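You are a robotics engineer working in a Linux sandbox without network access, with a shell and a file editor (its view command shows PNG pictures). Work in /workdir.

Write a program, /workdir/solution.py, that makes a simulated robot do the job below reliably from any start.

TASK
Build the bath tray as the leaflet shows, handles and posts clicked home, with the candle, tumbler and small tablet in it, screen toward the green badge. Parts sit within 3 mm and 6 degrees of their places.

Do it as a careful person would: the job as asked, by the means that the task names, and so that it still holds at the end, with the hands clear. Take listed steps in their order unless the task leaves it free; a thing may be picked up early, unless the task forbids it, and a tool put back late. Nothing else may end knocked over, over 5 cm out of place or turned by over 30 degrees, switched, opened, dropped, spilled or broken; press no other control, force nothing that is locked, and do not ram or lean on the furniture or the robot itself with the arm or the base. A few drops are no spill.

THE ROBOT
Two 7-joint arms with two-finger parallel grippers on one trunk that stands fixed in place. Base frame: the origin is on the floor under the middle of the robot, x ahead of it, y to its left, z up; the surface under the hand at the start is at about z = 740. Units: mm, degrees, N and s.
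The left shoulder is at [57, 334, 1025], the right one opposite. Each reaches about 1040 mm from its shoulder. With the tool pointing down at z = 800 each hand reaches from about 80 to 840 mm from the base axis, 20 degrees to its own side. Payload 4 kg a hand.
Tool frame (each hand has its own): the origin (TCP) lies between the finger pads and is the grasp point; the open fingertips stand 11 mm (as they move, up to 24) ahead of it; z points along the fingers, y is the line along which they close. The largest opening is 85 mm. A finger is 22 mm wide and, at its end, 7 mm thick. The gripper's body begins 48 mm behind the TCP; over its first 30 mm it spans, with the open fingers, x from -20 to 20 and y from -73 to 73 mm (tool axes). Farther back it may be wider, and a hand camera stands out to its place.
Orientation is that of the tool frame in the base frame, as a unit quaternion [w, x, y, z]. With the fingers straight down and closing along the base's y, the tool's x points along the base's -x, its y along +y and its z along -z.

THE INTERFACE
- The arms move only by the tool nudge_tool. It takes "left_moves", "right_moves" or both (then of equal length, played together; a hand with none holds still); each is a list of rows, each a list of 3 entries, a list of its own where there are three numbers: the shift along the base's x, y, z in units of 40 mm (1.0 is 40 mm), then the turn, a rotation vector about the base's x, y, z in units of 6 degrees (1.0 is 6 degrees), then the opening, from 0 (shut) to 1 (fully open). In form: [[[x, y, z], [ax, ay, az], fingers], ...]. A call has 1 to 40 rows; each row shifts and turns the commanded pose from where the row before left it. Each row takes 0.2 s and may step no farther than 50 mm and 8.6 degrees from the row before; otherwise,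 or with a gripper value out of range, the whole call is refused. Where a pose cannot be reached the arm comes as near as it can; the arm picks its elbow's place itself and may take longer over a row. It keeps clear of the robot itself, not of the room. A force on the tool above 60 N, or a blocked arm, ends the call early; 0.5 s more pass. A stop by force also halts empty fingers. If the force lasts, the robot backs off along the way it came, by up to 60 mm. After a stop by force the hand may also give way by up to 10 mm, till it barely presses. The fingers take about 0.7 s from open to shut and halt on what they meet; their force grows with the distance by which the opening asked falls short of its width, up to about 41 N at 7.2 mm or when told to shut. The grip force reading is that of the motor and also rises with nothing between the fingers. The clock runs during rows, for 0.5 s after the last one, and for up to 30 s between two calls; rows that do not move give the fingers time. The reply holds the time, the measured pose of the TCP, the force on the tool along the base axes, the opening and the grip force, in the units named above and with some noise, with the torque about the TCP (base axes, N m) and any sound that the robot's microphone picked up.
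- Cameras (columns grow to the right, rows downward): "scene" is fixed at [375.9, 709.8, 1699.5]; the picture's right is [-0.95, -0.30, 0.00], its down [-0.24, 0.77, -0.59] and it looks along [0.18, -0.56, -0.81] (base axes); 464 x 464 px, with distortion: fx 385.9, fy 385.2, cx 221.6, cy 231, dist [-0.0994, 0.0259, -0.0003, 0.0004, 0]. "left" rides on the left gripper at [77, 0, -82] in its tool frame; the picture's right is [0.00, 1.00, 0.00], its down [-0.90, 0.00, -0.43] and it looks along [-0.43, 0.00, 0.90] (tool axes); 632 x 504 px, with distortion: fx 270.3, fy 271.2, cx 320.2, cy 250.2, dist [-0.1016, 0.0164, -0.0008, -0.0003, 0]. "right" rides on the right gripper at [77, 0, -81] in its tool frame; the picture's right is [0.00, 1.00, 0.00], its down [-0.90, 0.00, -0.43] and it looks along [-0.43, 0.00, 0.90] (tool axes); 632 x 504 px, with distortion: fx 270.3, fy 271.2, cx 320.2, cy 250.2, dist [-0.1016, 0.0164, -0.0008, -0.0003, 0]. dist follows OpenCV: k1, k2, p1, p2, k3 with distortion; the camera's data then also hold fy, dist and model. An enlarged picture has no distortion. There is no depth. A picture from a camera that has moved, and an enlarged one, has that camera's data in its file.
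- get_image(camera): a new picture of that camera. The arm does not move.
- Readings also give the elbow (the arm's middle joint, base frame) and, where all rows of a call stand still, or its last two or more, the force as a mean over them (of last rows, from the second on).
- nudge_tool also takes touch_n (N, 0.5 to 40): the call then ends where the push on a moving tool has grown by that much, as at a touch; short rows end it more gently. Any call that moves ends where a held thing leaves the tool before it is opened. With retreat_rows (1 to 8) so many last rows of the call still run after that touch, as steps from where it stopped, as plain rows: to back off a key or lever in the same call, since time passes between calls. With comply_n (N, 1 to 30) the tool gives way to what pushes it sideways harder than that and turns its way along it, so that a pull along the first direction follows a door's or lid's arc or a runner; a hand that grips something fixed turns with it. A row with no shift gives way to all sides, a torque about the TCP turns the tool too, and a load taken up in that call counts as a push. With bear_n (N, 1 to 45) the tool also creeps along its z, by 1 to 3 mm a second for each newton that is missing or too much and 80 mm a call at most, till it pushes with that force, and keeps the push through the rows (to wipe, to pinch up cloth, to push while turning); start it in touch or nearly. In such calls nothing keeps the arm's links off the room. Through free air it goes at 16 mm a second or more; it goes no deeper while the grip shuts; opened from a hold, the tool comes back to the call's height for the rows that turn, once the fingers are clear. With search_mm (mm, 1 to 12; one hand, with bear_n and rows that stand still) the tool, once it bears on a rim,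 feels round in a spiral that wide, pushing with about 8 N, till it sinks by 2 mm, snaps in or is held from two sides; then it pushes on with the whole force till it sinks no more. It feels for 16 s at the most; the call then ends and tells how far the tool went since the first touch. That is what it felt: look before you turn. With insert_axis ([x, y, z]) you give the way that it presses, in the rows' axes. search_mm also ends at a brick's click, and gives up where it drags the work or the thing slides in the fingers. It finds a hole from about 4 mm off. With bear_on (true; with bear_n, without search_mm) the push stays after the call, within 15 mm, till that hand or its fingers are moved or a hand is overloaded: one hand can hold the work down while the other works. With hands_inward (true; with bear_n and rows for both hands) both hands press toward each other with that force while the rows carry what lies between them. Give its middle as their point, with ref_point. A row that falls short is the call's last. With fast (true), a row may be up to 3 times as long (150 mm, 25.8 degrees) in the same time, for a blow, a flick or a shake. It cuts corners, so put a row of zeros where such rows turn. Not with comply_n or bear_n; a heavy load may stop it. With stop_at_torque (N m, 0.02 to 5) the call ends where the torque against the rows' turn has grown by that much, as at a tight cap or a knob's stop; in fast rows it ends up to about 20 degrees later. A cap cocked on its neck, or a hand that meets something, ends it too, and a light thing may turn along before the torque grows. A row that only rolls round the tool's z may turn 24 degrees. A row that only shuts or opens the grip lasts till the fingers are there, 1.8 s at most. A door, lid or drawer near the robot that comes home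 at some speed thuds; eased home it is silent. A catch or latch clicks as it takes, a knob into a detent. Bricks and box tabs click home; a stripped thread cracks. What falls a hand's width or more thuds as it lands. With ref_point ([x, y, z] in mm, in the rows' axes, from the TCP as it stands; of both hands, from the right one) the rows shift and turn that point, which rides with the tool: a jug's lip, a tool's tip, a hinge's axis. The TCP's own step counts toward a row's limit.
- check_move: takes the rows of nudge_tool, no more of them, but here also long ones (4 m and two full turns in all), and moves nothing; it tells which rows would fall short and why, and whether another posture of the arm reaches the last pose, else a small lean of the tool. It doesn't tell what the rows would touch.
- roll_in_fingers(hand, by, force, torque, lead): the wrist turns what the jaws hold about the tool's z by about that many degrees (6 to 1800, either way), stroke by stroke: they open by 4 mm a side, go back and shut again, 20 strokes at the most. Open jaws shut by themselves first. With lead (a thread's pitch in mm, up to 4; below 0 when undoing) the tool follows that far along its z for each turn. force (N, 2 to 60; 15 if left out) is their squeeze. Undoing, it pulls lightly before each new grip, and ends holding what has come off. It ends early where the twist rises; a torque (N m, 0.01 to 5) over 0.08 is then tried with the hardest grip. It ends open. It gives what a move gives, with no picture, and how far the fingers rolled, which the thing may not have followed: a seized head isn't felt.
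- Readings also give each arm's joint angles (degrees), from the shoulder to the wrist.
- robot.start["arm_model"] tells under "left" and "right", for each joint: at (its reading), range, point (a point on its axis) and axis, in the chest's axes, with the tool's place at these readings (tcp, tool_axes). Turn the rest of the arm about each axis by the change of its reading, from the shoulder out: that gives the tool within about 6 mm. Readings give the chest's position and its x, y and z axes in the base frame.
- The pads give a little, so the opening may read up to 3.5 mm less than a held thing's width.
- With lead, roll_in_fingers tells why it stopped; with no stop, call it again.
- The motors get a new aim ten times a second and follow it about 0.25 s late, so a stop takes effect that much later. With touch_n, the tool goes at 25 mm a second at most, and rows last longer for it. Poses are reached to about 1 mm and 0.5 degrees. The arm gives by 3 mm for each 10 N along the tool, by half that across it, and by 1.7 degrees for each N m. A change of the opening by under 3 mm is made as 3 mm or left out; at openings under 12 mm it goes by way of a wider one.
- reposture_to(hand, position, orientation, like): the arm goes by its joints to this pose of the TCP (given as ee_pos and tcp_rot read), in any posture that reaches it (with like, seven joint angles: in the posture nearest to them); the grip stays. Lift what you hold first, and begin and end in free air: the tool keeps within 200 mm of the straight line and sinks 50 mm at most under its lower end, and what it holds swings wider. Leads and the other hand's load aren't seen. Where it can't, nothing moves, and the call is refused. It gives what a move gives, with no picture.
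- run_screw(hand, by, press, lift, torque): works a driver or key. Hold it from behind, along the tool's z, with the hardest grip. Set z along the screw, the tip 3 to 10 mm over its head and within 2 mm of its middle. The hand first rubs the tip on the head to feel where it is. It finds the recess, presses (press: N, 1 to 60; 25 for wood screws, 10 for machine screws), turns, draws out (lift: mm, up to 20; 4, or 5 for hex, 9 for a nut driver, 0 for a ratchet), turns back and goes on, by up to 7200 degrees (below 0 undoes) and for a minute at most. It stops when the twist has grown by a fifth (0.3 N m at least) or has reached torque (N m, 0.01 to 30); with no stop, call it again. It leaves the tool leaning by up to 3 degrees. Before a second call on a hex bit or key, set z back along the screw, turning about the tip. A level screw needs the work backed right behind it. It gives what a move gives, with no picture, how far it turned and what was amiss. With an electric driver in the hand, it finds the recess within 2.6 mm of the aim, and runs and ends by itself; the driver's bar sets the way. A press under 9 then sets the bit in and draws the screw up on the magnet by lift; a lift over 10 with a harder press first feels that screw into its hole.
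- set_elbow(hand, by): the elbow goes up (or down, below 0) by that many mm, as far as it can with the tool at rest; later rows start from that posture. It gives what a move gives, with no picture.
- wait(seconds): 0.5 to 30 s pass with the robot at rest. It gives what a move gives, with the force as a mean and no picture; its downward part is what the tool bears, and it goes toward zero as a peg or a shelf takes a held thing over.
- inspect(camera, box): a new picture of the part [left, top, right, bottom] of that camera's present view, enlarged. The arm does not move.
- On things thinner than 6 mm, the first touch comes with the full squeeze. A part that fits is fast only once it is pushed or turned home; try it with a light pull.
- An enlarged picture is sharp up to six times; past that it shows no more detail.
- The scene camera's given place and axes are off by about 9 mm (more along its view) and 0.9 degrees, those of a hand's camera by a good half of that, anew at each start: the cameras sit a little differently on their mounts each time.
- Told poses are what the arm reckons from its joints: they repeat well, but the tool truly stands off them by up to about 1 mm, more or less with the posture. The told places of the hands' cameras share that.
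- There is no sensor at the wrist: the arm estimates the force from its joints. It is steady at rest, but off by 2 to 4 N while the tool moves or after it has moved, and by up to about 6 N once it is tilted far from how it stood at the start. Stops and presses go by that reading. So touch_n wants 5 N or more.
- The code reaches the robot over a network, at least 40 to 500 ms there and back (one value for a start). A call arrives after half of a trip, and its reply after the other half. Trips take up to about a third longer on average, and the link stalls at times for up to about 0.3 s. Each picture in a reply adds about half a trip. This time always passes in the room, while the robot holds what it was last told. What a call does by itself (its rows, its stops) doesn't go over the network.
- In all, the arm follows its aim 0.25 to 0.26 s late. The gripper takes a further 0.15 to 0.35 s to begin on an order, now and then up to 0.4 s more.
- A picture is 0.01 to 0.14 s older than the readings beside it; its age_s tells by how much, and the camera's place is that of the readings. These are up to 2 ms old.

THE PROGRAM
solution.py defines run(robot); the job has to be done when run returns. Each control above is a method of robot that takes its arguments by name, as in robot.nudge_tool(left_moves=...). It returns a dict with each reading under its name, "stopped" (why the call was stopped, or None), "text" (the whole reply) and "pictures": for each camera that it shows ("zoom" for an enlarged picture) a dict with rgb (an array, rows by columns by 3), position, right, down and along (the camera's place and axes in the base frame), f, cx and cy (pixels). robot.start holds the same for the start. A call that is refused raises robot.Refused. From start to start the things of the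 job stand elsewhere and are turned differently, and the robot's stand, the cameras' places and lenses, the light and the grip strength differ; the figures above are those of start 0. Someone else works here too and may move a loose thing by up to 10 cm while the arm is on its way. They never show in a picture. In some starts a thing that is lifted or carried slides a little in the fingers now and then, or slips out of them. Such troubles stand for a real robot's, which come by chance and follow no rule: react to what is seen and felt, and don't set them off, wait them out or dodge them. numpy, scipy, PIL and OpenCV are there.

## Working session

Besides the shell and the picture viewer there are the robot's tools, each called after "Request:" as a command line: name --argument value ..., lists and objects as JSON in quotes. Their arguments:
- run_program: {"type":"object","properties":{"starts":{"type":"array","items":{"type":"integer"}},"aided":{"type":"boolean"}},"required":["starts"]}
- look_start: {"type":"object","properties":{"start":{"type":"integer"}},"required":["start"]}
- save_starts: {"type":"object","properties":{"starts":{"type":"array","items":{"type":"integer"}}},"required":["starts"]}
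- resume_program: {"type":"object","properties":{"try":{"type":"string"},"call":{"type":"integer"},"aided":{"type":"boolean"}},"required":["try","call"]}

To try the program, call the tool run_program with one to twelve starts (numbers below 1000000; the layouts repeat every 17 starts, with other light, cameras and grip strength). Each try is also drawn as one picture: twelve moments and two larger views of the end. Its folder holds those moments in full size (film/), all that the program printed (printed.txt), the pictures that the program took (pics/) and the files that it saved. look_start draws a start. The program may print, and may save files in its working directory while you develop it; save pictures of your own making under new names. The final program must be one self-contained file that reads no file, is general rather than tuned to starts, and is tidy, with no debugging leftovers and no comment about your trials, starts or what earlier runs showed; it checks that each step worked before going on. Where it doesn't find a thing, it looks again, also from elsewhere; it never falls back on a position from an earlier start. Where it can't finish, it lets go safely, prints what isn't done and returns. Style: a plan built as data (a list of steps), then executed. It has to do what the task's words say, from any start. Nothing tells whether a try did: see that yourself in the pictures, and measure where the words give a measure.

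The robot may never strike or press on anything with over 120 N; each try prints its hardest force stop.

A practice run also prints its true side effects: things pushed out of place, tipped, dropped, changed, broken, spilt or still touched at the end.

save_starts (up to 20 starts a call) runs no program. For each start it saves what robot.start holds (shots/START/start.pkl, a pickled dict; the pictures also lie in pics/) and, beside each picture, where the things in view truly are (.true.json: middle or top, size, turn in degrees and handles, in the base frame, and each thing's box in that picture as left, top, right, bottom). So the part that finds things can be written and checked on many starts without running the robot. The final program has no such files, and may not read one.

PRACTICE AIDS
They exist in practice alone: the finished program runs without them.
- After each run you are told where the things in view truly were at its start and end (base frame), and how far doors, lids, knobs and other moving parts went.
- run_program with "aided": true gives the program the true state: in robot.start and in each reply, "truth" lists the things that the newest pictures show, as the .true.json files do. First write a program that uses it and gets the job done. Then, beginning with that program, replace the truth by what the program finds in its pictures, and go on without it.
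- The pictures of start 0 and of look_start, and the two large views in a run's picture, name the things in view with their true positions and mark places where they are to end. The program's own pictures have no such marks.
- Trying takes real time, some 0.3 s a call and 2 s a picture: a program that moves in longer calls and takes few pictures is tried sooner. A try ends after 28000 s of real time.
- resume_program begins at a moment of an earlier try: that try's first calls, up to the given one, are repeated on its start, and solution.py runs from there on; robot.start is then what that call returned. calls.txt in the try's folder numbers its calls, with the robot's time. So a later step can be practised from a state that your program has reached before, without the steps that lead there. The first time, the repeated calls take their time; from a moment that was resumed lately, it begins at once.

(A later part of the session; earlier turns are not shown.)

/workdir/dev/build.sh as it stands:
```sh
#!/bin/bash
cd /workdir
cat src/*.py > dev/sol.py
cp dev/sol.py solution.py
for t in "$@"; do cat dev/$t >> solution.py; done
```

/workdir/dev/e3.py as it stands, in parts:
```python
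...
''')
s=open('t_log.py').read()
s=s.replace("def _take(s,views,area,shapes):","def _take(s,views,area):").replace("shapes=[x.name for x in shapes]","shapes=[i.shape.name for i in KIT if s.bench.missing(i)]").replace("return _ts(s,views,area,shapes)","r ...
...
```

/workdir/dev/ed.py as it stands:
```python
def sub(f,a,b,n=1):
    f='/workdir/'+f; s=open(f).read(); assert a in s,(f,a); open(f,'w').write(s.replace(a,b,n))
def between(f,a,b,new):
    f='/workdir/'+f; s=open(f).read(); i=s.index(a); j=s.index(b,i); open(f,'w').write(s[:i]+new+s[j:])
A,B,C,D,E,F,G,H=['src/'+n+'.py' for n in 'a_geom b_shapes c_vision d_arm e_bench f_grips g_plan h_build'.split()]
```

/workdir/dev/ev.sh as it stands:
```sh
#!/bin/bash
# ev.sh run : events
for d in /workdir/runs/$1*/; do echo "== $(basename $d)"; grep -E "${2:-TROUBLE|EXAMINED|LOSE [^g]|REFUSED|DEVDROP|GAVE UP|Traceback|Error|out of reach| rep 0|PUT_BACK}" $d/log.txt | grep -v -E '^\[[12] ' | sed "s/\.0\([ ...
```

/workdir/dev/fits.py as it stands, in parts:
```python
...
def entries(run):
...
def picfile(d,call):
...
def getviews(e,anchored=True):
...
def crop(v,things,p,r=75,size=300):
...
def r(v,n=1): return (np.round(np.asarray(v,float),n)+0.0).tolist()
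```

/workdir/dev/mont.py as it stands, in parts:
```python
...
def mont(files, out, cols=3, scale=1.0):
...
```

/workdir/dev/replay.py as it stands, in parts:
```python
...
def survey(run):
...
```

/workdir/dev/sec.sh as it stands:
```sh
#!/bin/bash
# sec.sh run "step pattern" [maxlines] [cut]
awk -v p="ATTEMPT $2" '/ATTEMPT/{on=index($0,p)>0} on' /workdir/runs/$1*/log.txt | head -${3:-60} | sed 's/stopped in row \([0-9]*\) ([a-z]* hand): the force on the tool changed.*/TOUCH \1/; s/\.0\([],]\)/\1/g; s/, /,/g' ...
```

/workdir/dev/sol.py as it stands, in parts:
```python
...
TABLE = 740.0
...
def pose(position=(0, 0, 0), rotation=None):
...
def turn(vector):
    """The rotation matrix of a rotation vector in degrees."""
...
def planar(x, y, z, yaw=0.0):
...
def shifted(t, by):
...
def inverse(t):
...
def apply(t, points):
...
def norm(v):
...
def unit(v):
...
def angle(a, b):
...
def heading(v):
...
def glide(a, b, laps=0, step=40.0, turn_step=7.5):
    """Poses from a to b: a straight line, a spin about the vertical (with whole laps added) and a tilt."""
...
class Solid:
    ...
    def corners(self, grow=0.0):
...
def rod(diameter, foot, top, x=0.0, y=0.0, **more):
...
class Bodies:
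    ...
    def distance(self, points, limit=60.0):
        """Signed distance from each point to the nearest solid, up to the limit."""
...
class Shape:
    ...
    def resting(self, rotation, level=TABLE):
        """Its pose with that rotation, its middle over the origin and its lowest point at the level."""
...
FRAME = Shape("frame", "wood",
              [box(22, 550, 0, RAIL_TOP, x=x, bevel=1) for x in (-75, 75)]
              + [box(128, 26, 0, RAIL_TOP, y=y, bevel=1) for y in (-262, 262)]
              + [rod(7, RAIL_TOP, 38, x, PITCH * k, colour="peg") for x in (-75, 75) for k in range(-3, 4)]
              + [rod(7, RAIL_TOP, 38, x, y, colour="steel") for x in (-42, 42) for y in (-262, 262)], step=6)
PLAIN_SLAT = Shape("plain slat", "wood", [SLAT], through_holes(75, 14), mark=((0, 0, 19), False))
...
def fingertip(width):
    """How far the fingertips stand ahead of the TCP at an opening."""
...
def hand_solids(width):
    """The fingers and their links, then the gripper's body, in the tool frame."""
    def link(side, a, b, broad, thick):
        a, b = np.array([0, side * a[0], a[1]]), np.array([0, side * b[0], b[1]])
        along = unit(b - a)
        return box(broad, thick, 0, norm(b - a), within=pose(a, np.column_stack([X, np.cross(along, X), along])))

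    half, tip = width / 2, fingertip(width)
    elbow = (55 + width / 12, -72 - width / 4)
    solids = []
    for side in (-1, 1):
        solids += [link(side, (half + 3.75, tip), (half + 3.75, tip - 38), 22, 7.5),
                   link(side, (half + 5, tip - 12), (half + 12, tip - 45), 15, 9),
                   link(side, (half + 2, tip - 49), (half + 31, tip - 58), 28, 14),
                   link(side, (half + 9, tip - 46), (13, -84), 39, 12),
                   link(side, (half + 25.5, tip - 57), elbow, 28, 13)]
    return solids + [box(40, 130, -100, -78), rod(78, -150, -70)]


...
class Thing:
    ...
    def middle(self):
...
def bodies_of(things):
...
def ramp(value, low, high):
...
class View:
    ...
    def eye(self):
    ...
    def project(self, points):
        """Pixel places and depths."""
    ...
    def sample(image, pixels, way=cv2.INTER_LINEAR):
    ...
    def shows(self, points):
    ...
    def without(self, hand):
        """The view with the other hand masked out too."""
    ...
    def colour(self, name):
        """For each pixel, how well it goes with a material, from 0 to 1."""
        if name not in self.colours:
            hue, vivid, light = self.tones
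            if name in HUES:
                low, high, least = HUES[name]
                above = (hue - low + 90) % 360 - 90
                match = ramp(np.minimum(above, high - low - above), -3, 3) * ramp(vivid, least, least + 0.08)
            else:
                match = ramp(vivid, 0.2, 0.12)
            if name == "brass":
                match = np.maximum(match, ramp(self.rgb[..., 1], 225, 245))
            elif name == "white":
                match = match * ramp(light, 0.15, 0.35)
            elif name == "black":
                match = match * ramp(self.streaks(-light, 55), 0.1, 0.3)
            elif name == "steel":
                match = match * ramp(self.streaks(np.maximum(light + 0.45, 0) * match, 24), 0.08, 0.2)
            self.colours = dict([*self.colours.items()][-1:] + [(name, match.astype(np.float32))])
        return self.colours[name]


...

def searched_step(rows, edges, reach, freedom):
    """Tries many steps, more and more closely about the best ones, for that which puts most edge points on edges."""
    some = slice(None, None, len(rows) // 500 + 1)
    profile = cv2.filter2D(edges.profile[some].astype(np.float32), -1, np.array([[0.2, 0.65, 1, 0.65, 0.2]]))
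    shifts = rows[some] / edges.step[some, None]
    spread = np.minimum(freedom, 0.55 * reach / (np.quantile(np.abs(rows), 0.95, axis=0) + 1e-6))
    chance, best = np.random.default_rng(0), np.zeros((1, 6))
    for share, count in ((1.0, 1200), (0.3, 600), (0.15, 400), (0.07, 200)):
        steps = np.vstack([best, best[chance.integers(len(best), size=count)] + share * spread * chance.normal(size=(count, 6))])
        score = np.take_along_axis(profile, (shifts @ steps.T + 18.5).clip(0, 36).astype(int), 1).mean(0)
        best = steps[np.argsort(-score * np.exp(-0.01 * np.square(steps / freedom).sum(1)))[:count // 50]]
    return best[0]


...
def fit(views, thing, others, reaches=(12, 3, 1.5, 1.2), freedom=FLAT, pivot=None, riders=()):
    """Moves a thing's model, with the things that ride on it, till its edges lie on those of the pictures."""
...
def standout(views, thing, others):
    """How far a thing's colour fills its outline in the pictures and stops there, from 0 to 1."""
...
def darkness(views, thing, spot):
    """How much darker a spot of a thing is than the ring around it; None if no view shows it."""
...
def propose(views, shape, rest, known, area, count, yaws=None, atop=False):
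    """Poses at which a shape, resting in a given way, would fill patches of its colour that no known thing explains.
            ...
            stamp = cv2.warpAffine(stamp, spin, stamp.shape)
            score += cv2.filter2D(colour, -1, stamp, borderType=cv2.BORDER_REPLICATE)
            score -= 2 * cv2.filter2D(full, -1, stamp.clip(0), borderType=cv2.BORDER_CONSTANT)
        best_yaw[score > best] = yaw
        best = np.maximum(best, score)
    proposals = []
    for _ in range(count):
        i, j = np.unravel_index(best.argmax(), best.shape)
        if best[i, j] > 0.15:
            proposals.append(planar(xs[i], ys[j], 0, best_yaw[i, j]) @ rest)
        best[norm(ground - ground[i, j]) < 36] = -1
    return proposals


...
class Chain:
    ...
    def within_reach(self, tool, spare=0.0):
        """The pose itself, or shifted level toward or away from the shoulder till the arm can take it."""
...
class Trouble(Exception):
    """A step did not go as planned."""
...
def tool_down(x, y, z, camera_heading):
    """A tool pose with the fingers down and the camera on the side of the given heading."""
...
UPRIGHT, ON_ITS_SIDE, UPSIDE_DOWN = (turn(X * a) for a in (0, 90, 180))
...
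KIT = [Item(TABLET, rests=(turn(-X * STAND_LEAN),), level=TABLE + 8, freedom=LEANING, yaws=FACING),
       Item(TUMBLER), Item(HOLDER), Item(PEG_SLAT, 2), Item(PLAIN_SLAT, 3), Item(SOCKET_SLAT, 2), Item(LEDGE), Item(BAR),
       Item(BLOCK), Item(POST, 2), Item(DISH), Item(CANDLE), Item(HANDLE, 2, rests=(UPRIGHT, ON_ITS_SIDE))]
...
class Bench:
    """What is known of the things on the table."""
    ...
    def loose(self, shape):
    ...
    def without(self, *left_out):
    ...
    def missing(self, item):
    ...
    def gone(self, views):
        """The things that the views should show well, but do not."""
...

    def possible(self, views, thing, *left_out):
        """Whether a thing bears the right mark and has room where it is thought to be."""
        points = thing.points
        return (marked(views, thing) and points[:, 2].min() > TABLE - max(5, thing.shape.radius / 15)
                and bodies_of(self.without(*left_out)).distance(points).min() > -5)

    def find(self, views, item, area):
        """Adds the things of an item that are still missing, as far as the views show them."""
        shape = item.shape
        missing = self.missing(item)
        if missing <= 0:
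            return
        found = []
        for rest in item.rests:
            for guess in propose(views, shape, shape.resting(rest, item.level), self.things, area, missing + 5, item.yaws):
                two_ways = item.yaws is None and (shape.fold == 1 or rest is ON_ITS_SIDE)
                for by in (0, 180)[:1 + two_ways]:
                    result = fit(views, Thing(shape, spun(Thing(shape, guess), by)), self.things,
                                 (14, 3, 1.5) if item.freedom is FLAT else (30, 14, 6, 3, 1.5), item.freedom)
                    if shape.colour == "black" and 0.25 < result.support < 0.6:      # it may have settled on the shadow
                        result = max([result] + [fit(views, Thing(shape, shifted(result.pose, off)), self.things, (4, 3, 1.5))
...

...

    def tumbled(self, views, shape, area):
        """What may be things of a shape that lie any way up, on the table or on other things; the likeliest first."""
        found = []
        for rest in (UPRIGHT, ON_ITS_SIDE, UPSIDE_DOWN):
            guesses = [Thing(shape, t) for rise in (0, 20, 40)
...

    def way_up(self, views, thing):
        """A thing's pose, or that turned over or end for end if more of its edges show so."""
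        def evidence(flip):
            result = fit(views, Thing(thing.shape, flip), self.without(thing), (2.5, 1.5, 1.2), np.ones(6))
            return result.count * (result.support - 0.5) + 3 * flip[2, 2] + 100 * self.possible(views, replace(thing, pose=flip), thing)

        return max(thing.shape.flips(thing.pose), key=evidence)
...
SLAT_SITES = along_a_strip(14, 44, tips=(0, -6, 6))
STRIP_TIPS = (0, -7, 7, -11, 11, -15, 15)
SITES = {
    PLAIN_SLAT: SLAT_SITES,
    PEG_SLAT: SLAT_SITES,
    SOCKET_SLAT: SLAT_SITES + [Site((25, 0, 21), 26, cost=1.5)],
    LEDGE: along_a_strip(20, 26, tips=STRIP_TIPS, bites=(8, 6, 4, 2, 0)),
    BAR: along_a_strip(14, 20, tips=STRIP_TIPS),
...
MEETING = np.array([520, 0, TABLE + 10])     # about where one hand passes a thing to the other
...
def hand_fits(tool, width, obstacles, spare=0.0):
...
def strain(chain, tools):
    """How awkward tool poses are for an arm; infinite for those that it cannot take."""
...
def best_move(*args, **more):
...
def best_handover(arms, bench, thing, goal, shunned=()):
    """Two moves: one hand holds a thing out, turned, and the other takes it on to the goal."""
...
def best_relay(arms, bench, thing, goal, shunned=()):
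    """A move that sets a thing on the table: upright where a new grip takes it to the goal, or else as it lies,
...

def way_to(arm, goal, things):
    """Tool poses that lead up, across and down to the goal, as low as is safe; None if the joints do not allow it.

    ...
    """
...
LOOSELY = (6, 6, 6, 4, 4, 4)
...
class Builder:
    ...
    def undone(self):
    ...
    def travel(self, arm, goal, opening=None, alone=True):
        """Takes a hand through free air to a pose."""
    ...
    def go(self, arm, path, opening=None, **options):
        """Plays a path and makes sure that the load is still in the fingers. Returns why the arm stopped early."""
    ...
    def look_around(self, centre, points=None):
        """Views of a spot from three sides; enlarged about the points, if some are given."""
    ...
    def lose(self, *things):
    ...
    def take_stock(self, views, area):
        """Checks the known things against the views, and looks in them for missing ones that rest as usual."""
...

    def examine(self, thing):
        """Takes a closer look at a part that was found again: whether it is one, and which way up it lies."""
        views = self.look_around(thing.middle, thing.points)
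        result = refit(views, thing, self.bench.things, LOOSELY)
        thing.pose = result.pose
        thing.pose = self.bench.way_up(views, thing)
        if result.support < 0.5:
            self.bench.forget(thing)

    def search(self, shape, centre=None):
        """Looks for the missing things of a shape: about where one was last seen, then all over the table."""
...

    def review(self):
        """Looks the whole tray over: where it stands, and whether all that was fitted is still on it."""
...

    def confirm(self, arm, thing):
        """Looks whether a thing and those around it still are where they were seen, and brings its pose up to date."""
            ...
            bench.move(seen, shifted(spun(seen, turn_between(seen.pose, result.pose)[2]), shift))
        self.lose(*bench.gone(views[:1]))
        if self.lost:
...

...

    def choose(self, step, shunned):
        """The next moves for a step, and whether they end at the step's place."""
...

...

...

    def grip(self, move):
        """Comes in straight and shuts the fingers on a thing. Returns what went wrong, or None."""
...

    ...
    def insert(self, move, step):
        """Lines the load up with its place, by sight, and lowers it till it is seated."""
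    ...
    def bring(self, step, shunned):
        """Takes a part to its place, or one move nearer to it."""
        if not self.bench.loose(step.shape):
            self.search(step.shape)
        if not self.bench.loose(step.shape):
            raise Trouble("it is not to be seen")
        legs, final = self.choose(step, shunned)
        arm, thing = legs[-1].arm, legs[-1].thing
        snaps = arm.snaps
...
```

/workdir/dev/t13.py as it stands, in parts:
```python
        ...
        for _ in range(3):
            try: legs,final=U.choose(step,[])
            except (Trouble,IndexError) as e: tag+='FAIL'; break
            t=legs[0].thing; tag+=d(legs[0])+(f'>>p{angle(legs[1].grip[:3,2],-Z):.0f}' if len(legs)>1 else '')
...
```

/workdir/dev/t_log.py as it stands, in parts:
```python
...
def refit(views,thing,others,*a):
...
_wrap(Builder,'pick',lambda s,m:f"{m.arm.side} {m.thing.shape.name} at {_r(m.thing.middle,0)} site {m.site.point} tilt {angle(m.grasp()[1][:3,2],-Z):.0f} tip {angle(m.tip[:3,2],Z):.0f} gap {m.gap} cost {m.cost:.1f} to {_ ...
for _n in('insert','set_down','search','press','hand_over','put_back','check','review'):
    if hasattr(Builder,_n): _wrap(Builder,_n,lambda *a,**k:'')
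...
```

```bash
cd /workdir/dev; ./sec.sh 018_start221 "tumbler holder" 60 150 | grep -v anchor; cat > t33.py <<'E'
from replay import *
_f=Bench.find
ims=[cv2.resize(cv2.imread('../runs/018_start225/f501_candle.jpg'),None,fx=.8,fy=.8)]
def fnd(B,vs,item,area):
    if item.shape is not PLAIN_SLAT: return _f(B,vs,item,area)
    sh=item.shape
    for g in propose(vs,sh,sh.resting(UPRIGHT),B.things,area,8):
        f=fit(vs,Thing(sh,g),B.things,(14,3,1.5),item.freedom); t=Thing(sh,f.pose)
        print(r(g[:2,3],0),round(heading(g[:3,0])),round(f.support,2),round(standout(vs,t,B.things),2),B.possible(vs,t),darkness(vs,t,np.array([0,0,19])),r(t.middle,0))
        if norm(t.middle[:2]-(387,408))<30: ims.extend(crop(v,[t],t.middle,130,460) for v in sorted([v for v in vs if v.shows(t.points).mean()>.7],key=lambda v:norm(v.eye[:3,3]-t.middle))[:2])
    raise Done
Bench.find=fnd
try: survey('018_start223')
except Done: pass
mont(ims[:3],'m.png',3)
E
python3 t33.py
```

```text
[426 712] ATTEMPT tumbler holder (right)
[426 712] PICK left tumbler holder at [380,-57,753] site (0,0,15) tilt 0 tip 0 gap 10 cost 1.2 to [535,-185,782]
[427 718]   . r nud 18  [478.9,-457.2,1040.5] F [0,1,0] w 34.9  
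[428 723]   . l nud 21  [380.5,-57.6,815.7] F [-1,2,2] w 79.2  
[429 723]   fit confirm tumbler holder 1 sup 0.89 n 122 dbt 0.32 d [-1.1,1.7,-0.1] r [-0,-0,0] at [379.1,-54.9,753.4]
[430 724]   . l nud 1  [378.8,-56.1,801.5] F [-2,2,3] w 79.2  
[431 727]   . l nud 8 {'touch_n': 10} [378.7,-56.1,765.6] F [-2,2,3] w 79.2  
[432 729]   . l nud 5  [378.8,-56.2,766.1] F [-2,2,3] w 58.8  
[433 730]   . l nud 3  [379.1,-55.9,790.5] F [-1,2,2] w 58.8  
[433 730] INSERT 
[434 733]   . l nud 10  [535,-186.7,840.2] F [-0,2,2] w 58.8  
[435 733]   fit measure_tray frame 1 sup 0.88 n 598 dbt 0.22 d [-2.6,0.6,-0.9] r [0,-0,-0.2] at [534,13.3,758.6]
[436 733]   fit measure_load tumbler holder 2 sup 0.97 n 119 dbt 0.48 d [-0.2,0.2,-0.1] r [-0.7,-0.5,0] at [534.3,-186.1,827.5]
[437 735]   . l nud 3  [532.1,-186.4,826.4] F [-0,0,2] w 58.8  
[439 735]   fit measure_load tumbler holder 2 sup 0.96 n 121 dbt 0.49 d [-0.1,0,-0.2] r [0.1,0.1,0] at [531.2,-185.7,813.4]
[440 737]   . l nud 1  [532.3,-185.2,823.3] F [-1,3,2] w 58.8  
[441 738]   . l nud 1  [532.9,-185,821] F [-1,2,2] w 58.8  
[442 741]   . l nud 11 {'touch_n': 10} [533.2,-184.7,807.8] F [-1,3,6] w 58.8  
[444 741]   fit measure_load tumbler holder 2 sup 0.95 n 122 dbt 0.48 d [-0.1,-0.1,-0.1] r [0.1,0.1,0] at [532.3,-184,794.8]
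[445 743]   . l nud 1  [532.7,-184.4,807.8] F [1,0,2] w 58.8  
[446 745]   . l nud 3  [532.5,-184.5,809] F [-0,2,3] w 73.9  
[447 746]   . l nud 4  [533.4,-185.4,859.9] F [-1,2,1] w 73.9  
[447 746] CHECK 
[448 746]   fit measure_tray frame 1 sup 0.89 n 770 dbt 0.20 d [2.7,-0.7,0.6] r [0,-0,-0.7] at [537.2,13.6,758.7]
[449 746]   fit check tumbler holder 2 sup 0.89 n 238 dbt 0.41 d [-0.6,0.6,-0.2] r [-0,-0.1,0] at [531.5,-183.7,794.9]
[466.0, -368.0] 92 0.76 0.98 True 0.0038713700063503355 [466.0, -370.0, 747.0]
[631.0, 454.0] 88 0.82 0.88 True -0.0037731907073400846 [630.0, 453.0, 747.0]
[634.0, -362.0] 88 0.25 0.65 True 0.06160072452105463 [626.0, -362.0, 747.0]
[466.0, -404.0] 92 0.39 0.7 True -0.004317685742141947 [467.0, -402.0, 747.0]
[463.0, -332.0] 92 0.45 0.74 True 0.007164515753905952 [464.0, -330.0, 747.0]
[634.0, 490.0] 88 0.46 0.68 True -0.0008098351916892671 [632.0, 476.0, 747.0]
[628.0, 418.0] 84 0.45 0.66 True -0.001744549897625313 [629.0, 434.0, 747.0]
[637.0, -398.0] 92 0.21 0.53 True 0.0561363223450437 [626.0, -385.0, 747.0]
```

```bash
cd /workdir/dev; python3 - <<'E'
from fits import *
d='../runs/018_start221'
ims=[cv2.resize(cv2.imread('../runs/018_start225/f501_candle.jpg'),(560,460))]+[cv2.resize(cv2.imread(picfile(d,k)),(560,460)) for k in (443,444,448,449)]
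mont(ims,'m.png',3,0.85)
E
```

```text
(no output)
```

View /workdir/dev/m.png

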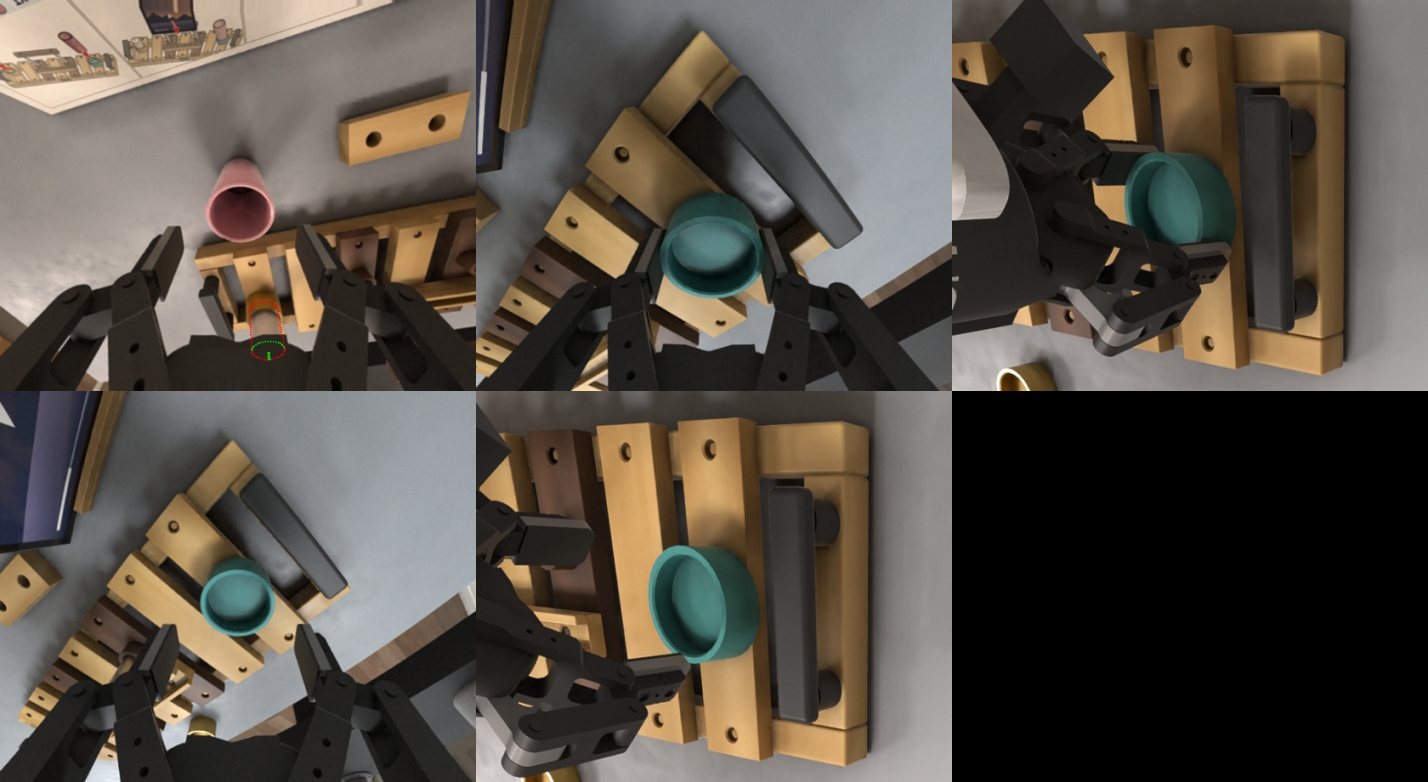

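```bash
cd /workdir/dev; for d in ../runs/01[4568]_*; do awk -v d=$(basename $d) '/PICK/{p=$0; k=0} /touch_n/{k++; if(k==1) g=NR+1} NR==g{w=$NF; for(i=1;i<=NF;i++) if($i=="w") w=$(i+1); if(p!~/tip 0/ && p!~/tablet/) print d,substr(p,index(p,"PICK"),95),"w",w} /left the tool/{print d,"   SLIP",substr(p,index(p,"PICK"),35), substr($0,1,20), substr($0,index($0,"stopped"),20)}' $d/log.txt; done | grep -v 016_start106.*SLIP | sed 's/\.0\([],]\)/\1/g; s/, /,/g'; ./sec.sh 015_start103 "back bar" 24 150
```

```text
014_start75    SLIP PICK left plain slat at [674,490 [116 240]   . l nud  stopped in row 6 (le
015_start102    SLIP PICK right back bar at [704,-391 [423 695]   . r nud  stopped in row 6 (ri
015_start103 PICK right back bar at [836,-333,747] site (0,0,7.0) tilt 11 tip 11 gap 10 cost 4.1 t w 20.8
016_start106 PICK right grooved ledge at [818,-317,750] site (0,0,10.0) tilt 7 tip 7 gap 10 cost 3 w 26.0
018_start221    SLIP PICK right peg slat at [390,-444 [178 327]   . r nud  stopped in row 3 (ri
018_start222 PICK right back bar at [835,-334,747] site (0,0,7.0) tilt 11 tip 11 gap 10 cost 4.0 t w 20.7
018_start222    SLIP PICK right back bar at [835,-334 [432 662]   . r nud  stopped in row 3 (ri
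018_start222 PICK right back bar at [858,-337,750] site (0,0,7.0) tilt 16 tip 15 gap 10 cost 5.5 t w 13.9
018_start225 PICK right grooved ledge at [816,-318,750] site (0,0,10.0) tilt 7 tip 7 gap 10 cost 3 w 26.1
[401 636] ATTEMPT back bar (middle)
[401 636] PICK right back bar at [836,-333,747] site (0,0,7.0) tilt 11 tip 11 gap 10 cost 4.1 to [556,-60,867]
[402 642]   . r nud 20  [822,-331.2,818.4] F [0,-2,-0] w 41.3  
[403 642]   fit confirm back bar 1 sup 0.92 n 178 dbt 0.30 d [-0.5,-1.2,-0.1] r [0,-0,-0.2] at [835,-334.6,746.9] ERR [-0,0.4,-0.1] tilt 0
[404 643]   . r nud 1  [824.3,-333,805.4] F [2,-3,0] w 41.3  
[405 645]   . r nud 8 {'touch_n': 10} [831.7,-333.2,769.3] F [1,-2,1] w 41.3  
[406 647]   . r nud 5  [830.1,-333.5,770.4] F [3,-1,0] w 20.8  
[407 648]   . r nud 3  [830.4,-332.5,794.3] F [2,-3,0] w 20.5  
[407 648] INSERT 
[408 653]   . r nud 18  [556.4,-58.8,927.4] F [1,-1,2] w 20.5  
[410 653]   fit anchor frame 1 sup 0.90 n 1092 dbt 0.65 d [-0.5,-2.6,-1.8] r [0,-0,-0] at [529.5,-62.2,756.7] ERR [-0.5,-2.2,-2.3] tilt 0
[410 653]   fit measure_load back bar 2 sup 0.89 n 169 dbt 0.33 d [-0,-0.9,-0.7] r [0.2,0,0.2] at [556.2,-60.1,904.9] ERR [0.2,-0.1,0.9] tilt 7
[411 655]   . r nud 3  [556.1,-57.8,915] F [-0,-2,0] w 20.5  
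[413 655]   fit anchor frame 1 sup 0.91 n 1081 dbt 0.65 d [-0.7,-2.6,-1.8] r [0,-0,-0] at [529.5,-62.1,756.7] ERR [-0.5,-2.1,-2.3] tilt 0
[413 655]   fit measure_load back bar 2 sup 0.93 n 171 dbt 0.38 d [0.1,0.1,-0.6] r [0.1,-0,0] at [555.9,-59,891.8] ERR [0.9,0,-0.2] tilt 7
[414 656]   . r nud 1  [555.4,-58.5,913] F [-0,-1,-0] w 20.5  
[415 657]   . r nud 1  [555.6,-58.6,910.6] F [1,0,0] w 20.5  
[416 660]   . r nud 11 {'touch_n': 10} [555.5,-58.4,897.9] F [-1,-2,7] w 19.8  
[418 660]   fit anchor frame 1 sup 0.90 n 1068 dbt 0.65 d [-0.7,-2.8,-2.2] r [0,-0,-0] at [529.4,-62.5,756.4] ERR [-0.6,-2.5,-2.6] tilt 0
[418 660]   fit measure_load back bar 2 sup 0.97 n 169 dbt 0.37 d [-0,-0.2,-0.1] r [0.2,0,-0.1] at [555.5,-60,874.6] ERR [0.5,-0,-0.4] tilt 3
[419 661]   . r nud 1  [555.4,-58.5,898.1] F [1,-1,0] w 19.8  
[420 663]   . r nud 3  [555.4,-58.7,898.2] F [2,-1,1] w 34.9  
[421 664]   . r nud 5  [555.2,-58.3,949.2] F [1,-2,0] w 34.9  
[421 664] CHECK 
```

```bash
cd /workdir/dev; cat > e6.py <<'E'
from ed import *
sub(B,"rod(78, -150, -70)","rod(78, -150, -62)")
sub(C,'''        if best[i, j] > 0.15:
            proposals.append(planar(xs[i], ys[j], 0, best_yaw[i, j]) @ rest)
        best[norm(ground - ground[i, j]) < 36] = -1
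''','''        if best[i, j] > 0.15:
            proposals.append(planar(xs[i], ys[j], 0, best_yaw[i, j]) @ rest)
        best[norm(ground - ground[i, j]) < (50 if shape.radius > 80 else 36)] = -1
''')
sub(E,'''    def tumbled(self, views, shape, area):
        """What may be things of a shape that lie any way up, on the table or on other things; the likeliest first."""
        found = []
''','''    def tumbled(self, views, shape, area, hunches):
        """What may be things of a shape that lie any way up, on the table or on other things; the likeliest first."""
        found = []
        for hunch in hunches:
            result = fit(views, hunch, self.things, (3, 1.5), (2, 2, 1, 0.5, 0.5, 1))
            if result.support > 0.45:
                found.append((result.support + 0.05, replace(hunch, pose=result.pose)))
''')
between(H,'    def search(self','    def review','''    def search(self, shape, *last_seen):
        """Looks for the missing things of a shape: about where they were last seen, then all over the table."""
        bench, item = self.bench, next(item for item in KIT if item.shape is shape)
        spots = [np.array([x, bench.frame.middle[1] + y, TABLE]) for y in (450, 150, -150, -450) for x in (400, 700)]
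        for thing in last_seen:
            spots = sorted(spots + [thing.middle], key=lambda spot: norm(spot - thing.middle))
        for spot in spots:
            if bench.missing(item) <= 0:
                return
            views, known = self.look_around(spot), bench.things[:]
            area = np.clip(spot[:2, None] + (-240, 240), bench.area[:, :1], bench.area[:, 1:])
            self.take_stock(views, area)
            usual = [t for t in bench.without(*known) if t.shape is shape and not t.carrier]
            if shape in SITES and bench.missing(item) + len(usual):
                bench.things = bench.without(*usual)
                for thing in bench.tumbled(views, shape, area, [*usual, *last_seen])[:3]:
                    if bench.missing(item):
                        self.examine(thing)

''')
between(H,'    def examine(self','    def search','''    def examine(self, thing):
        """Takes a closer look at what may be a missing part: whether it is one, and which way up it lies."""
        views = self.look_around(thing.middle, thing.points)
        result = refit(views, thing, self.bench.things, LOOSELY)
        if result.support > 0.5:
            thing.pose = self.bench.way_up(views, replace(thing, pose=result.pose))
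            self.bench.things.append(thing)

''')
sub(E,'''            result = fit(views, Thing(thing.shape, flip), self.without(thing), (2.5, 1.5, 1.2), np.ones(6))
            return result.count * (result.support - 0.5) + 3 * flip[2, 2] + 100 * self.possible(views, replace(thing, pose=flip), thing)
''','''            flipped = Thing(thing.shape, flip)
            result = fit(views, flipped, self.things, (2.5, 1.5, 1.2), np.ones(6))
            return result.count * (result.support - 0.5) + 3 * flip[2, 2] + 100 * self.possible(views, flipped)
''')
sub(E,"def possible(self, views, thing, *left_out):","def possible(self, views, thing):")
sub(E,"bodies_of(self.without(*left_out)).distance(points)","bodies_of(self.things).distance(points)")
sub(H,"        self.lose(*bench.gone(views[:1]))","        self.lose(*(t for t in bench.gone(views[:1]) if not t.fitted))")
sub(F,"STRIP_TIPS = (0, -7, 7, -11, 11, -15, 15)\n","")
sub(F,"tips=STRIP_TIPS","tips=(0, -7, 7)",2)
sub(F,'def way_to(','''def best_push(arms, bench, thing):
    """An arm and two tool poses between which its shut fingers slide a thing nearer, or into the open."""
    everything, others, points = bodies_of(bench.things), bodies_of(bench.without(thing)), thing.points
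    ways = [side * unit(axis * (1, 1, 0)) for axis in thing.pose[:3, :3].T if abs(axis[2]) < 0.5 for side in (-1, 1)]
    choices = []
    for way, length in product(ways, (30, 50, 75)):
        room = [others.distance(points + way * length * share + Z * 2, 25).min() for share in (0.25, 0.5, 0.75, 1)]
        margin = [cv2.pointPolygonTest(bench.outline, (thing.middle + way * by)[:2], True) for by in (0, length)]
        if min(room) < 0 or margin[1] < min(margin[0], 0):
            continue
        behind = np.r_[(thing.middle + way * ((points - thing.middle) @ way).min())[:2], points[:, 2].min()]
        for arm, camera, tilt, off in product(arms, range(0, 360, 90), (0, 15, 25, 35, 45), (12, 18, 26, 34)):
            lean = turn(np.cross(unit((behind - arm.chain.shoulder) * (1, 1, 0)), Z) * tilt)
            tips = pose(behind - way * off + Z * (4 + tilt / 7), lean)
            start = tips @ tool_down(0, 0, fingertip(0), heading(way) + camera)
            end = shifted(start, way * (length + 8))
            cost = (strain(arm.chain, start) + strain(arm.chain, end) + norm(thing.middle + way * length - MEETING) / 15
                    - room[-1] / 3 - min(off - tilt / 2.5, 18) / 6)
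            choices.append((cost, arm, start, end))
    for cost, arm, start, end in sorted(choices, key=lambda choice: choice[0]):
        if np.isfinite(cost) and hand_fits(start, 0, everything) and hand_fits(end, 0, others):
            return arm, start, end
    raise Trouble("no grip suits it as it lies")


def way_to(''')
between(H,'    def choose(self','    def grip(self','''    def parts_for(self, step):
        """The loose parts that would do for a step: first those that lie on the tray, then that from its side."""
        def on_tray(part):
            return (np.abs(apply(tray, part.points)[:, :2]) < FRAME.corners.max(0)[:2]).all(1).any()

        def side(part):      # one that has to be turned up changes hands
            return apply(tray, part.middle)[1] * (1 if part.pose[2, 2] > 0.7 else -1)

        if not self.bench.loose(step.shape):
            self.search(step.shape)
        tray = inverse(self.bench.frame.pose)
        parts = sorted(self.bench.loose(step.shape), key=side)
        if not parts:
            raise Trouble("it is not to be seen")
        rank = sum(s.shape is step.shape and s.place[1, 3] < step.place[1, 3] for s in self.undone())
        parts.insert(0, parts.pop(min(rank, len(parts) - 1)))
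        return sorted(parts, key=on_tray, reverse=True)

    def choose(self, step, parts, shunned):
        """The next moves for a step, if there are any, and whether they end at the step's place."""
        bench = self.bench
        goal, top = bench.frame.pose @ step.place, 2 * step.shape.middle
        leeway = apply(bench.frame.pose @ step.final, top) - apply(goal, top)
        for part in parts:
            move = best_move(self.arms, part, goal, bench.without(part), leeway=leeway, shunned=shunned)
            legs = [move] if move else best_handover(self.arms, bench, part, goal, shunned)
            if legs:
                return legs, True
            legs = best_relay(self.arms, bench, part, goal, shunned)
            if legs:
                return legs, False
        return [], False

    def push(self, thing):
        """Slides a thing that cannot be gripped where it lies."""
        arm, start, end = best_push(self.arms, self.bench, thing)
        self.travel(arm, arm.chain.within_reach(shifted(start, Z * 50)), 0)
        self.confirm(arm, thing)
        if not self.go(arm, glide(arm.aim, start, step=5), touch_n=10):
            self.go(arm, glide(start, end, step=5), touch_n=12)
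        self.go(arm, glide(arm.aim, arm.chain.within_reach(shifted(arm.aim, Z * 50 + 0.1 * (start - end)[:3, 3])), step=12))
        self.bench.move(thing, shifted(thing.pose, (end - start)[:3, 3]))
        self.lose(thing)

''')
sub(H,'''        if not self.bench.loose(step.shape):
            self.search(step.shape)
        if not self.bench.loose(step.shape):
            raise Trouble("it is not to be seen")
        legs, final = self.choose(step, shunned)
''','''        parts = self.parts_for(step)
        legs, final = self.choose(step, parts, shunned)
        if not legs:
            self.push(parts[0])
            return
''')
s=open('t_log.py').read().replace("'check','review')","'check','review','push')"); open('t_log.py','w').write(s)
s=open('t13.py').read()
s=s.replace("try: legs,final=U.choose(step,[])\n            except (Trouble,IndexError) as e: tag+='FAIL'; break","""if not B.loose(step.shape): tag+='NONE'; break
            ps=U.parts_for(step); legs,final=U.choose(step,ps,[])
            if not legs:
                try: a,p,q=best_push(arms,B,ps[0])
                except Trouble: tag+='FAIL'; break
                w=(q-p)[:3,3]; w-=unit(w)*8; tag+=f'PUSH{a.side[0]}{angle(p[:3,2],-Z):.0f}{w[:2].round()}'; ps[0].pose=shifted(ps[0].pose,w); continue""")
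open('t13.py','w').write(s)
E
python3 e6.py; sed -i 's/PUT_BACK}/PUT_BACK|PUSH}/' ev.sh; ./build.sh t_log.py; python3 t13.py 1 9 | cut -c1-200; python3 t33.py
```

```text
1 13s han:l23x42>>p8 han:lx42>>p15 bar:PUSHr15[-74.   9.]r tab:rt16
9 16s han:l15x42>>p0 han:r15x-42>>p0 pos:rg6.5 led:r17t7x-40>r8 tab:r2t16
[466.0, -368.0] 92 0.79 1.0 True 0.003876205606855097 [466.0, -370.0, 747.0]
[631.0, 454.0] 88 0.83 0.9 True -0.003821816476336188 [630.0, 453.0, 747.0]
[634.0, -362.0] 88 0.26 0.67 True 0.060481538702891774 [626.0, -362.0, 747.0]
[466.0, -419.0] 92 0.36 0.63 True -0.004265676161755007 [468.0, -418.0, 747.0]
[463.0, -317.0] 92 0.45 0.7 True 0.004066009603764977 [464.0, -318.0, 747.0]
[715.0, 49.0] 92 0.29 0.58 True 0.1738320852629116 [714.0, 34.0, 747.0]
[634.0, 505.0] 88 0.42 0.61 True 0.002589128348809103 [633.0, 495.0, 747.0]
[712.0, 100.0] 92 0.26 0.61 True 0.24895877596057986 [712.0, 100.0, 747.0]
```

```bash
cd /workdir/dev; grep SURVEY ../runs/018_start223/log.txt | sed "s/\.0//g; s/'//g" | cut -c1-420; cat > t33.py <<'E'
from fits import *
e=entries('018_start223')[0]; vs=getviews(e); p=np.array([387,408,750.]); ims=[]
for v in vs[:6]:
    ims.append(crop(v,[],p,130,230))
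for v in vs[:6]:
    u=v.project(p+Z*4)[0]; print(r([v.sample(t,u[None])[0] for t in v.tones],2),end='')
    c=v.colour('wood'); v.rgb=np.dstack([c*255]*3); ims.append(crop(v,[],p,130,230))
mont(ims,'m.png',6)
E
python3 t33.py
```

```text
[31 108] SURVEY -> [(frame, 564, 27, 759), (leaflet, 938, 115, 884), (tablet, 743, -111, 814), (tablet stand, 751, -113, 775), (tumbler, 790, 419, 784), (tumbler holder, 410, -38, 753), (peg slat, 371, -352, 751), (peg slat, 466, 486, 751), (plain slat, 466, -370, 747), (plain slat, 630, 453, 747), (socket slat, 561, 476, 755), (socket slat, 543, -357, 755), (grooved ledge, 633, -362, 750), (back bar, 865, -309, 747)Traceback (most recent call last):
  File "/workdir/dev/t33.py", line 2, in <module>
    e=entries('018_start223')[0]; vs=getviews(e); p=np.array([387,408,750.]); ims=[]
                                     ~~~~~~~~^^^
  File "/workdir/dev/fits.py", line 27, in getviews
    v=View(dict(p['pic'],rgb=cv2.imread(picfile(e['dir'],p['call']))[:,:,::-1]),c,p['width'],p['tool'])
                                        ~~~~~~~^^^^^^^^^^^^^^^^^^^^
  File "/workdir/dev/fits.py", line 22, in picfile
    return _idx[d][call]
           ~~~~~~~^^^^^^
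KeyError: 28
```

View /workdir/dev/m.png

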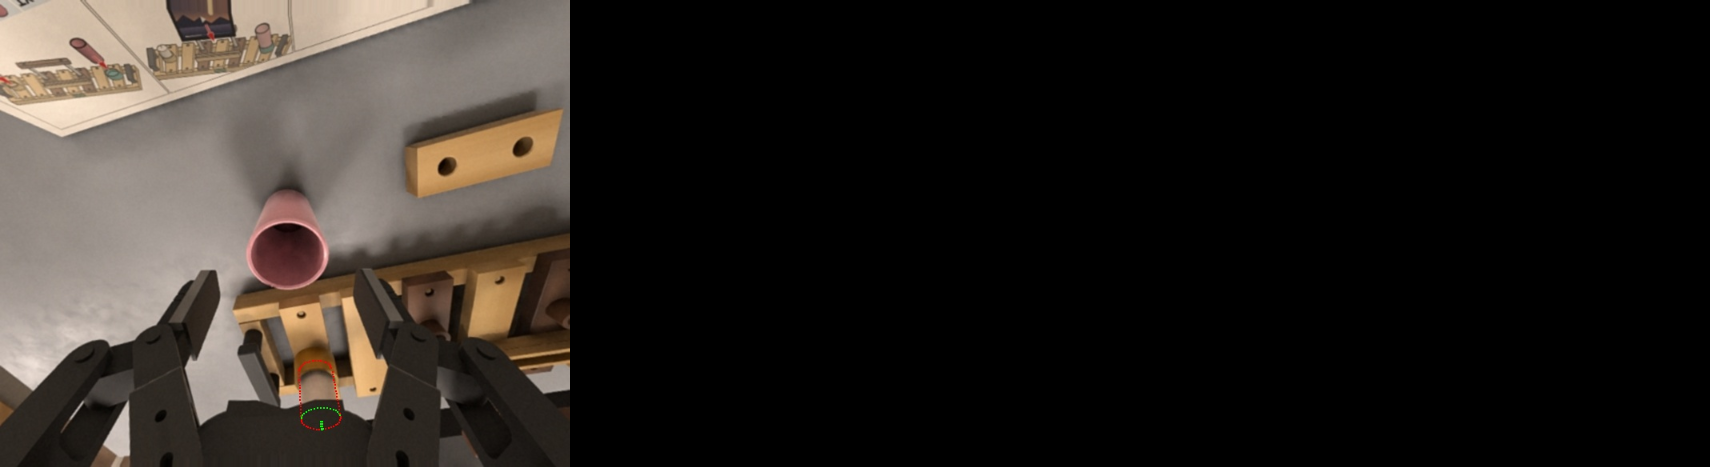

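```bash
cd /workdir/dev; cat >> replay.py <<'E'
def survey_views(run):
    got=[]
    def fnd(B,vs,*a): got.extend([B,vs]); raise Done
    old=Bench.find; Bench.find=fnd
    try: survey(run)
    except Done: pass
    Bench.find=old; return got
E
sed -i "s/^from fits import \*/from replay import */; s/e=entries('018_start223')\[0\]; vs=getviews(e);/B,vs=survey_views('018_start223');/" t33.py; python3 t33.py
```

```text
[82.78, 0.34, 0.2][83.2, 0.3, 0.24][94.05, 0.28, 0.23][86.18, 0.28, 0.23][73.24, 0.28, 0.23][0.0, 0.0, 0.0]
```

```bash
cd /workdir/dev; python3 - <<'E'
import cv2,glob,numpy as np
for d in sorted(glob.glob('../runs/01[78]_*')):
    out=[]
    for side in('left','right'):
        im=np.vstack([cv2.blur(cv2.imread(f),(3,3)) for f in sorted(glob.glob(d+f'/pics/0*_{side}.png'))[1:7]]).astype(int)
        w=(im[...,1]-im[...,0]>35)&(im[...,2]>=im[...,1]-5); px=im[w]; top=px[px[:,1]>=np.quantile(px[:,1],.97)]
        out.append(np.median(top,0)[::-1].astype(int).tolist())
    print(d[-3:],*out,end=' | ')
E
```

```text
202 [182, 152, 109] [202, 178, 133] | 203 [220, 184, 131] [232, 196, 146] | 204 [245, 209, 146] [254, 252, 208] | 205 [247, 214, 156] [255, 225, 166] | 206 [233, 201, 144] [239, 208, 158] | 207 [239, 193, 139] [225, 186, 131] | 208 [224, 187, 133] [239, 196, 143] | 209 [235, 218, 167] [251, 210, 154] | 210 [255, 221, 157] [255, 220, 160] | 211 [252, 215, 156] [254, 226, 170] | 221 [248, 221, 169] [255, 225, 169] | 222 [245, 204, 144] [250, 220, 161] | 223 [255, 254, 186] [243, 216, 164] | 224 [254, 230, 173] [249, 209, 153] | 225 [254, 209, 146] [230, 192, 139] | 226 [252, 214, 155] [227, 188, 135] | 
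```

```bash
cd /workdir/dev; python3 - <<'E'
from ed import *
sub(C,'''            if name == "brass":''','''            if name == "wood":      # overexposed, it turns yellow
                match = np.maximum(match, ramp(self.rgb[..., 0], 243, 252) * ramp(self.rgb[..., 1] - self.rgb[..., 2], 22, 40))
            elif name == "brass":''')
sub(C,"(50 if shape.radius > 80 else 36)","36")
sub(E,"area, missing + 5, item.yaws)","area, missing + 6, item.yaws)")
E
./build.sh t_log.py; export OMP_NUM_THREADS=1 OPENBLAS_NUM_THREADS=1; (python3 t31.py 018_start22{1,2,3} > o1.txt 2>&1 & python3 t31.py 018_start22{4,5,6} > o2.txt 2>&1; wait); cat o1.txt o2.txt | cut -c1-220
```

```text
018_start221 0 47s missing [] [] [[360.0, 189.0, 751.0], [381.0, -258.0, 751.0]]
018_start222 1 42s missing [] [] [[382.0, 112.0, 751.0], [349.0, -278.0, 751.0]]
018_start223 2 52s missing [] [] [[409.0, -186.0, 751.0], [396.0, 238.0, 751.0]]
018_start224 3 50s missing [] [] [[369.0, 325.0, 751.0], [381.0, 21.0, 751.0]]
018_start225 4 47s missing [] [] [[339.0, 193.0, 751.0], [319.0, -217.0, 751.0]]
018_start226 5 48s missing [] [] [[374.0, -100.0, 751.0], [329.0, 515.0, 751.0]]
```

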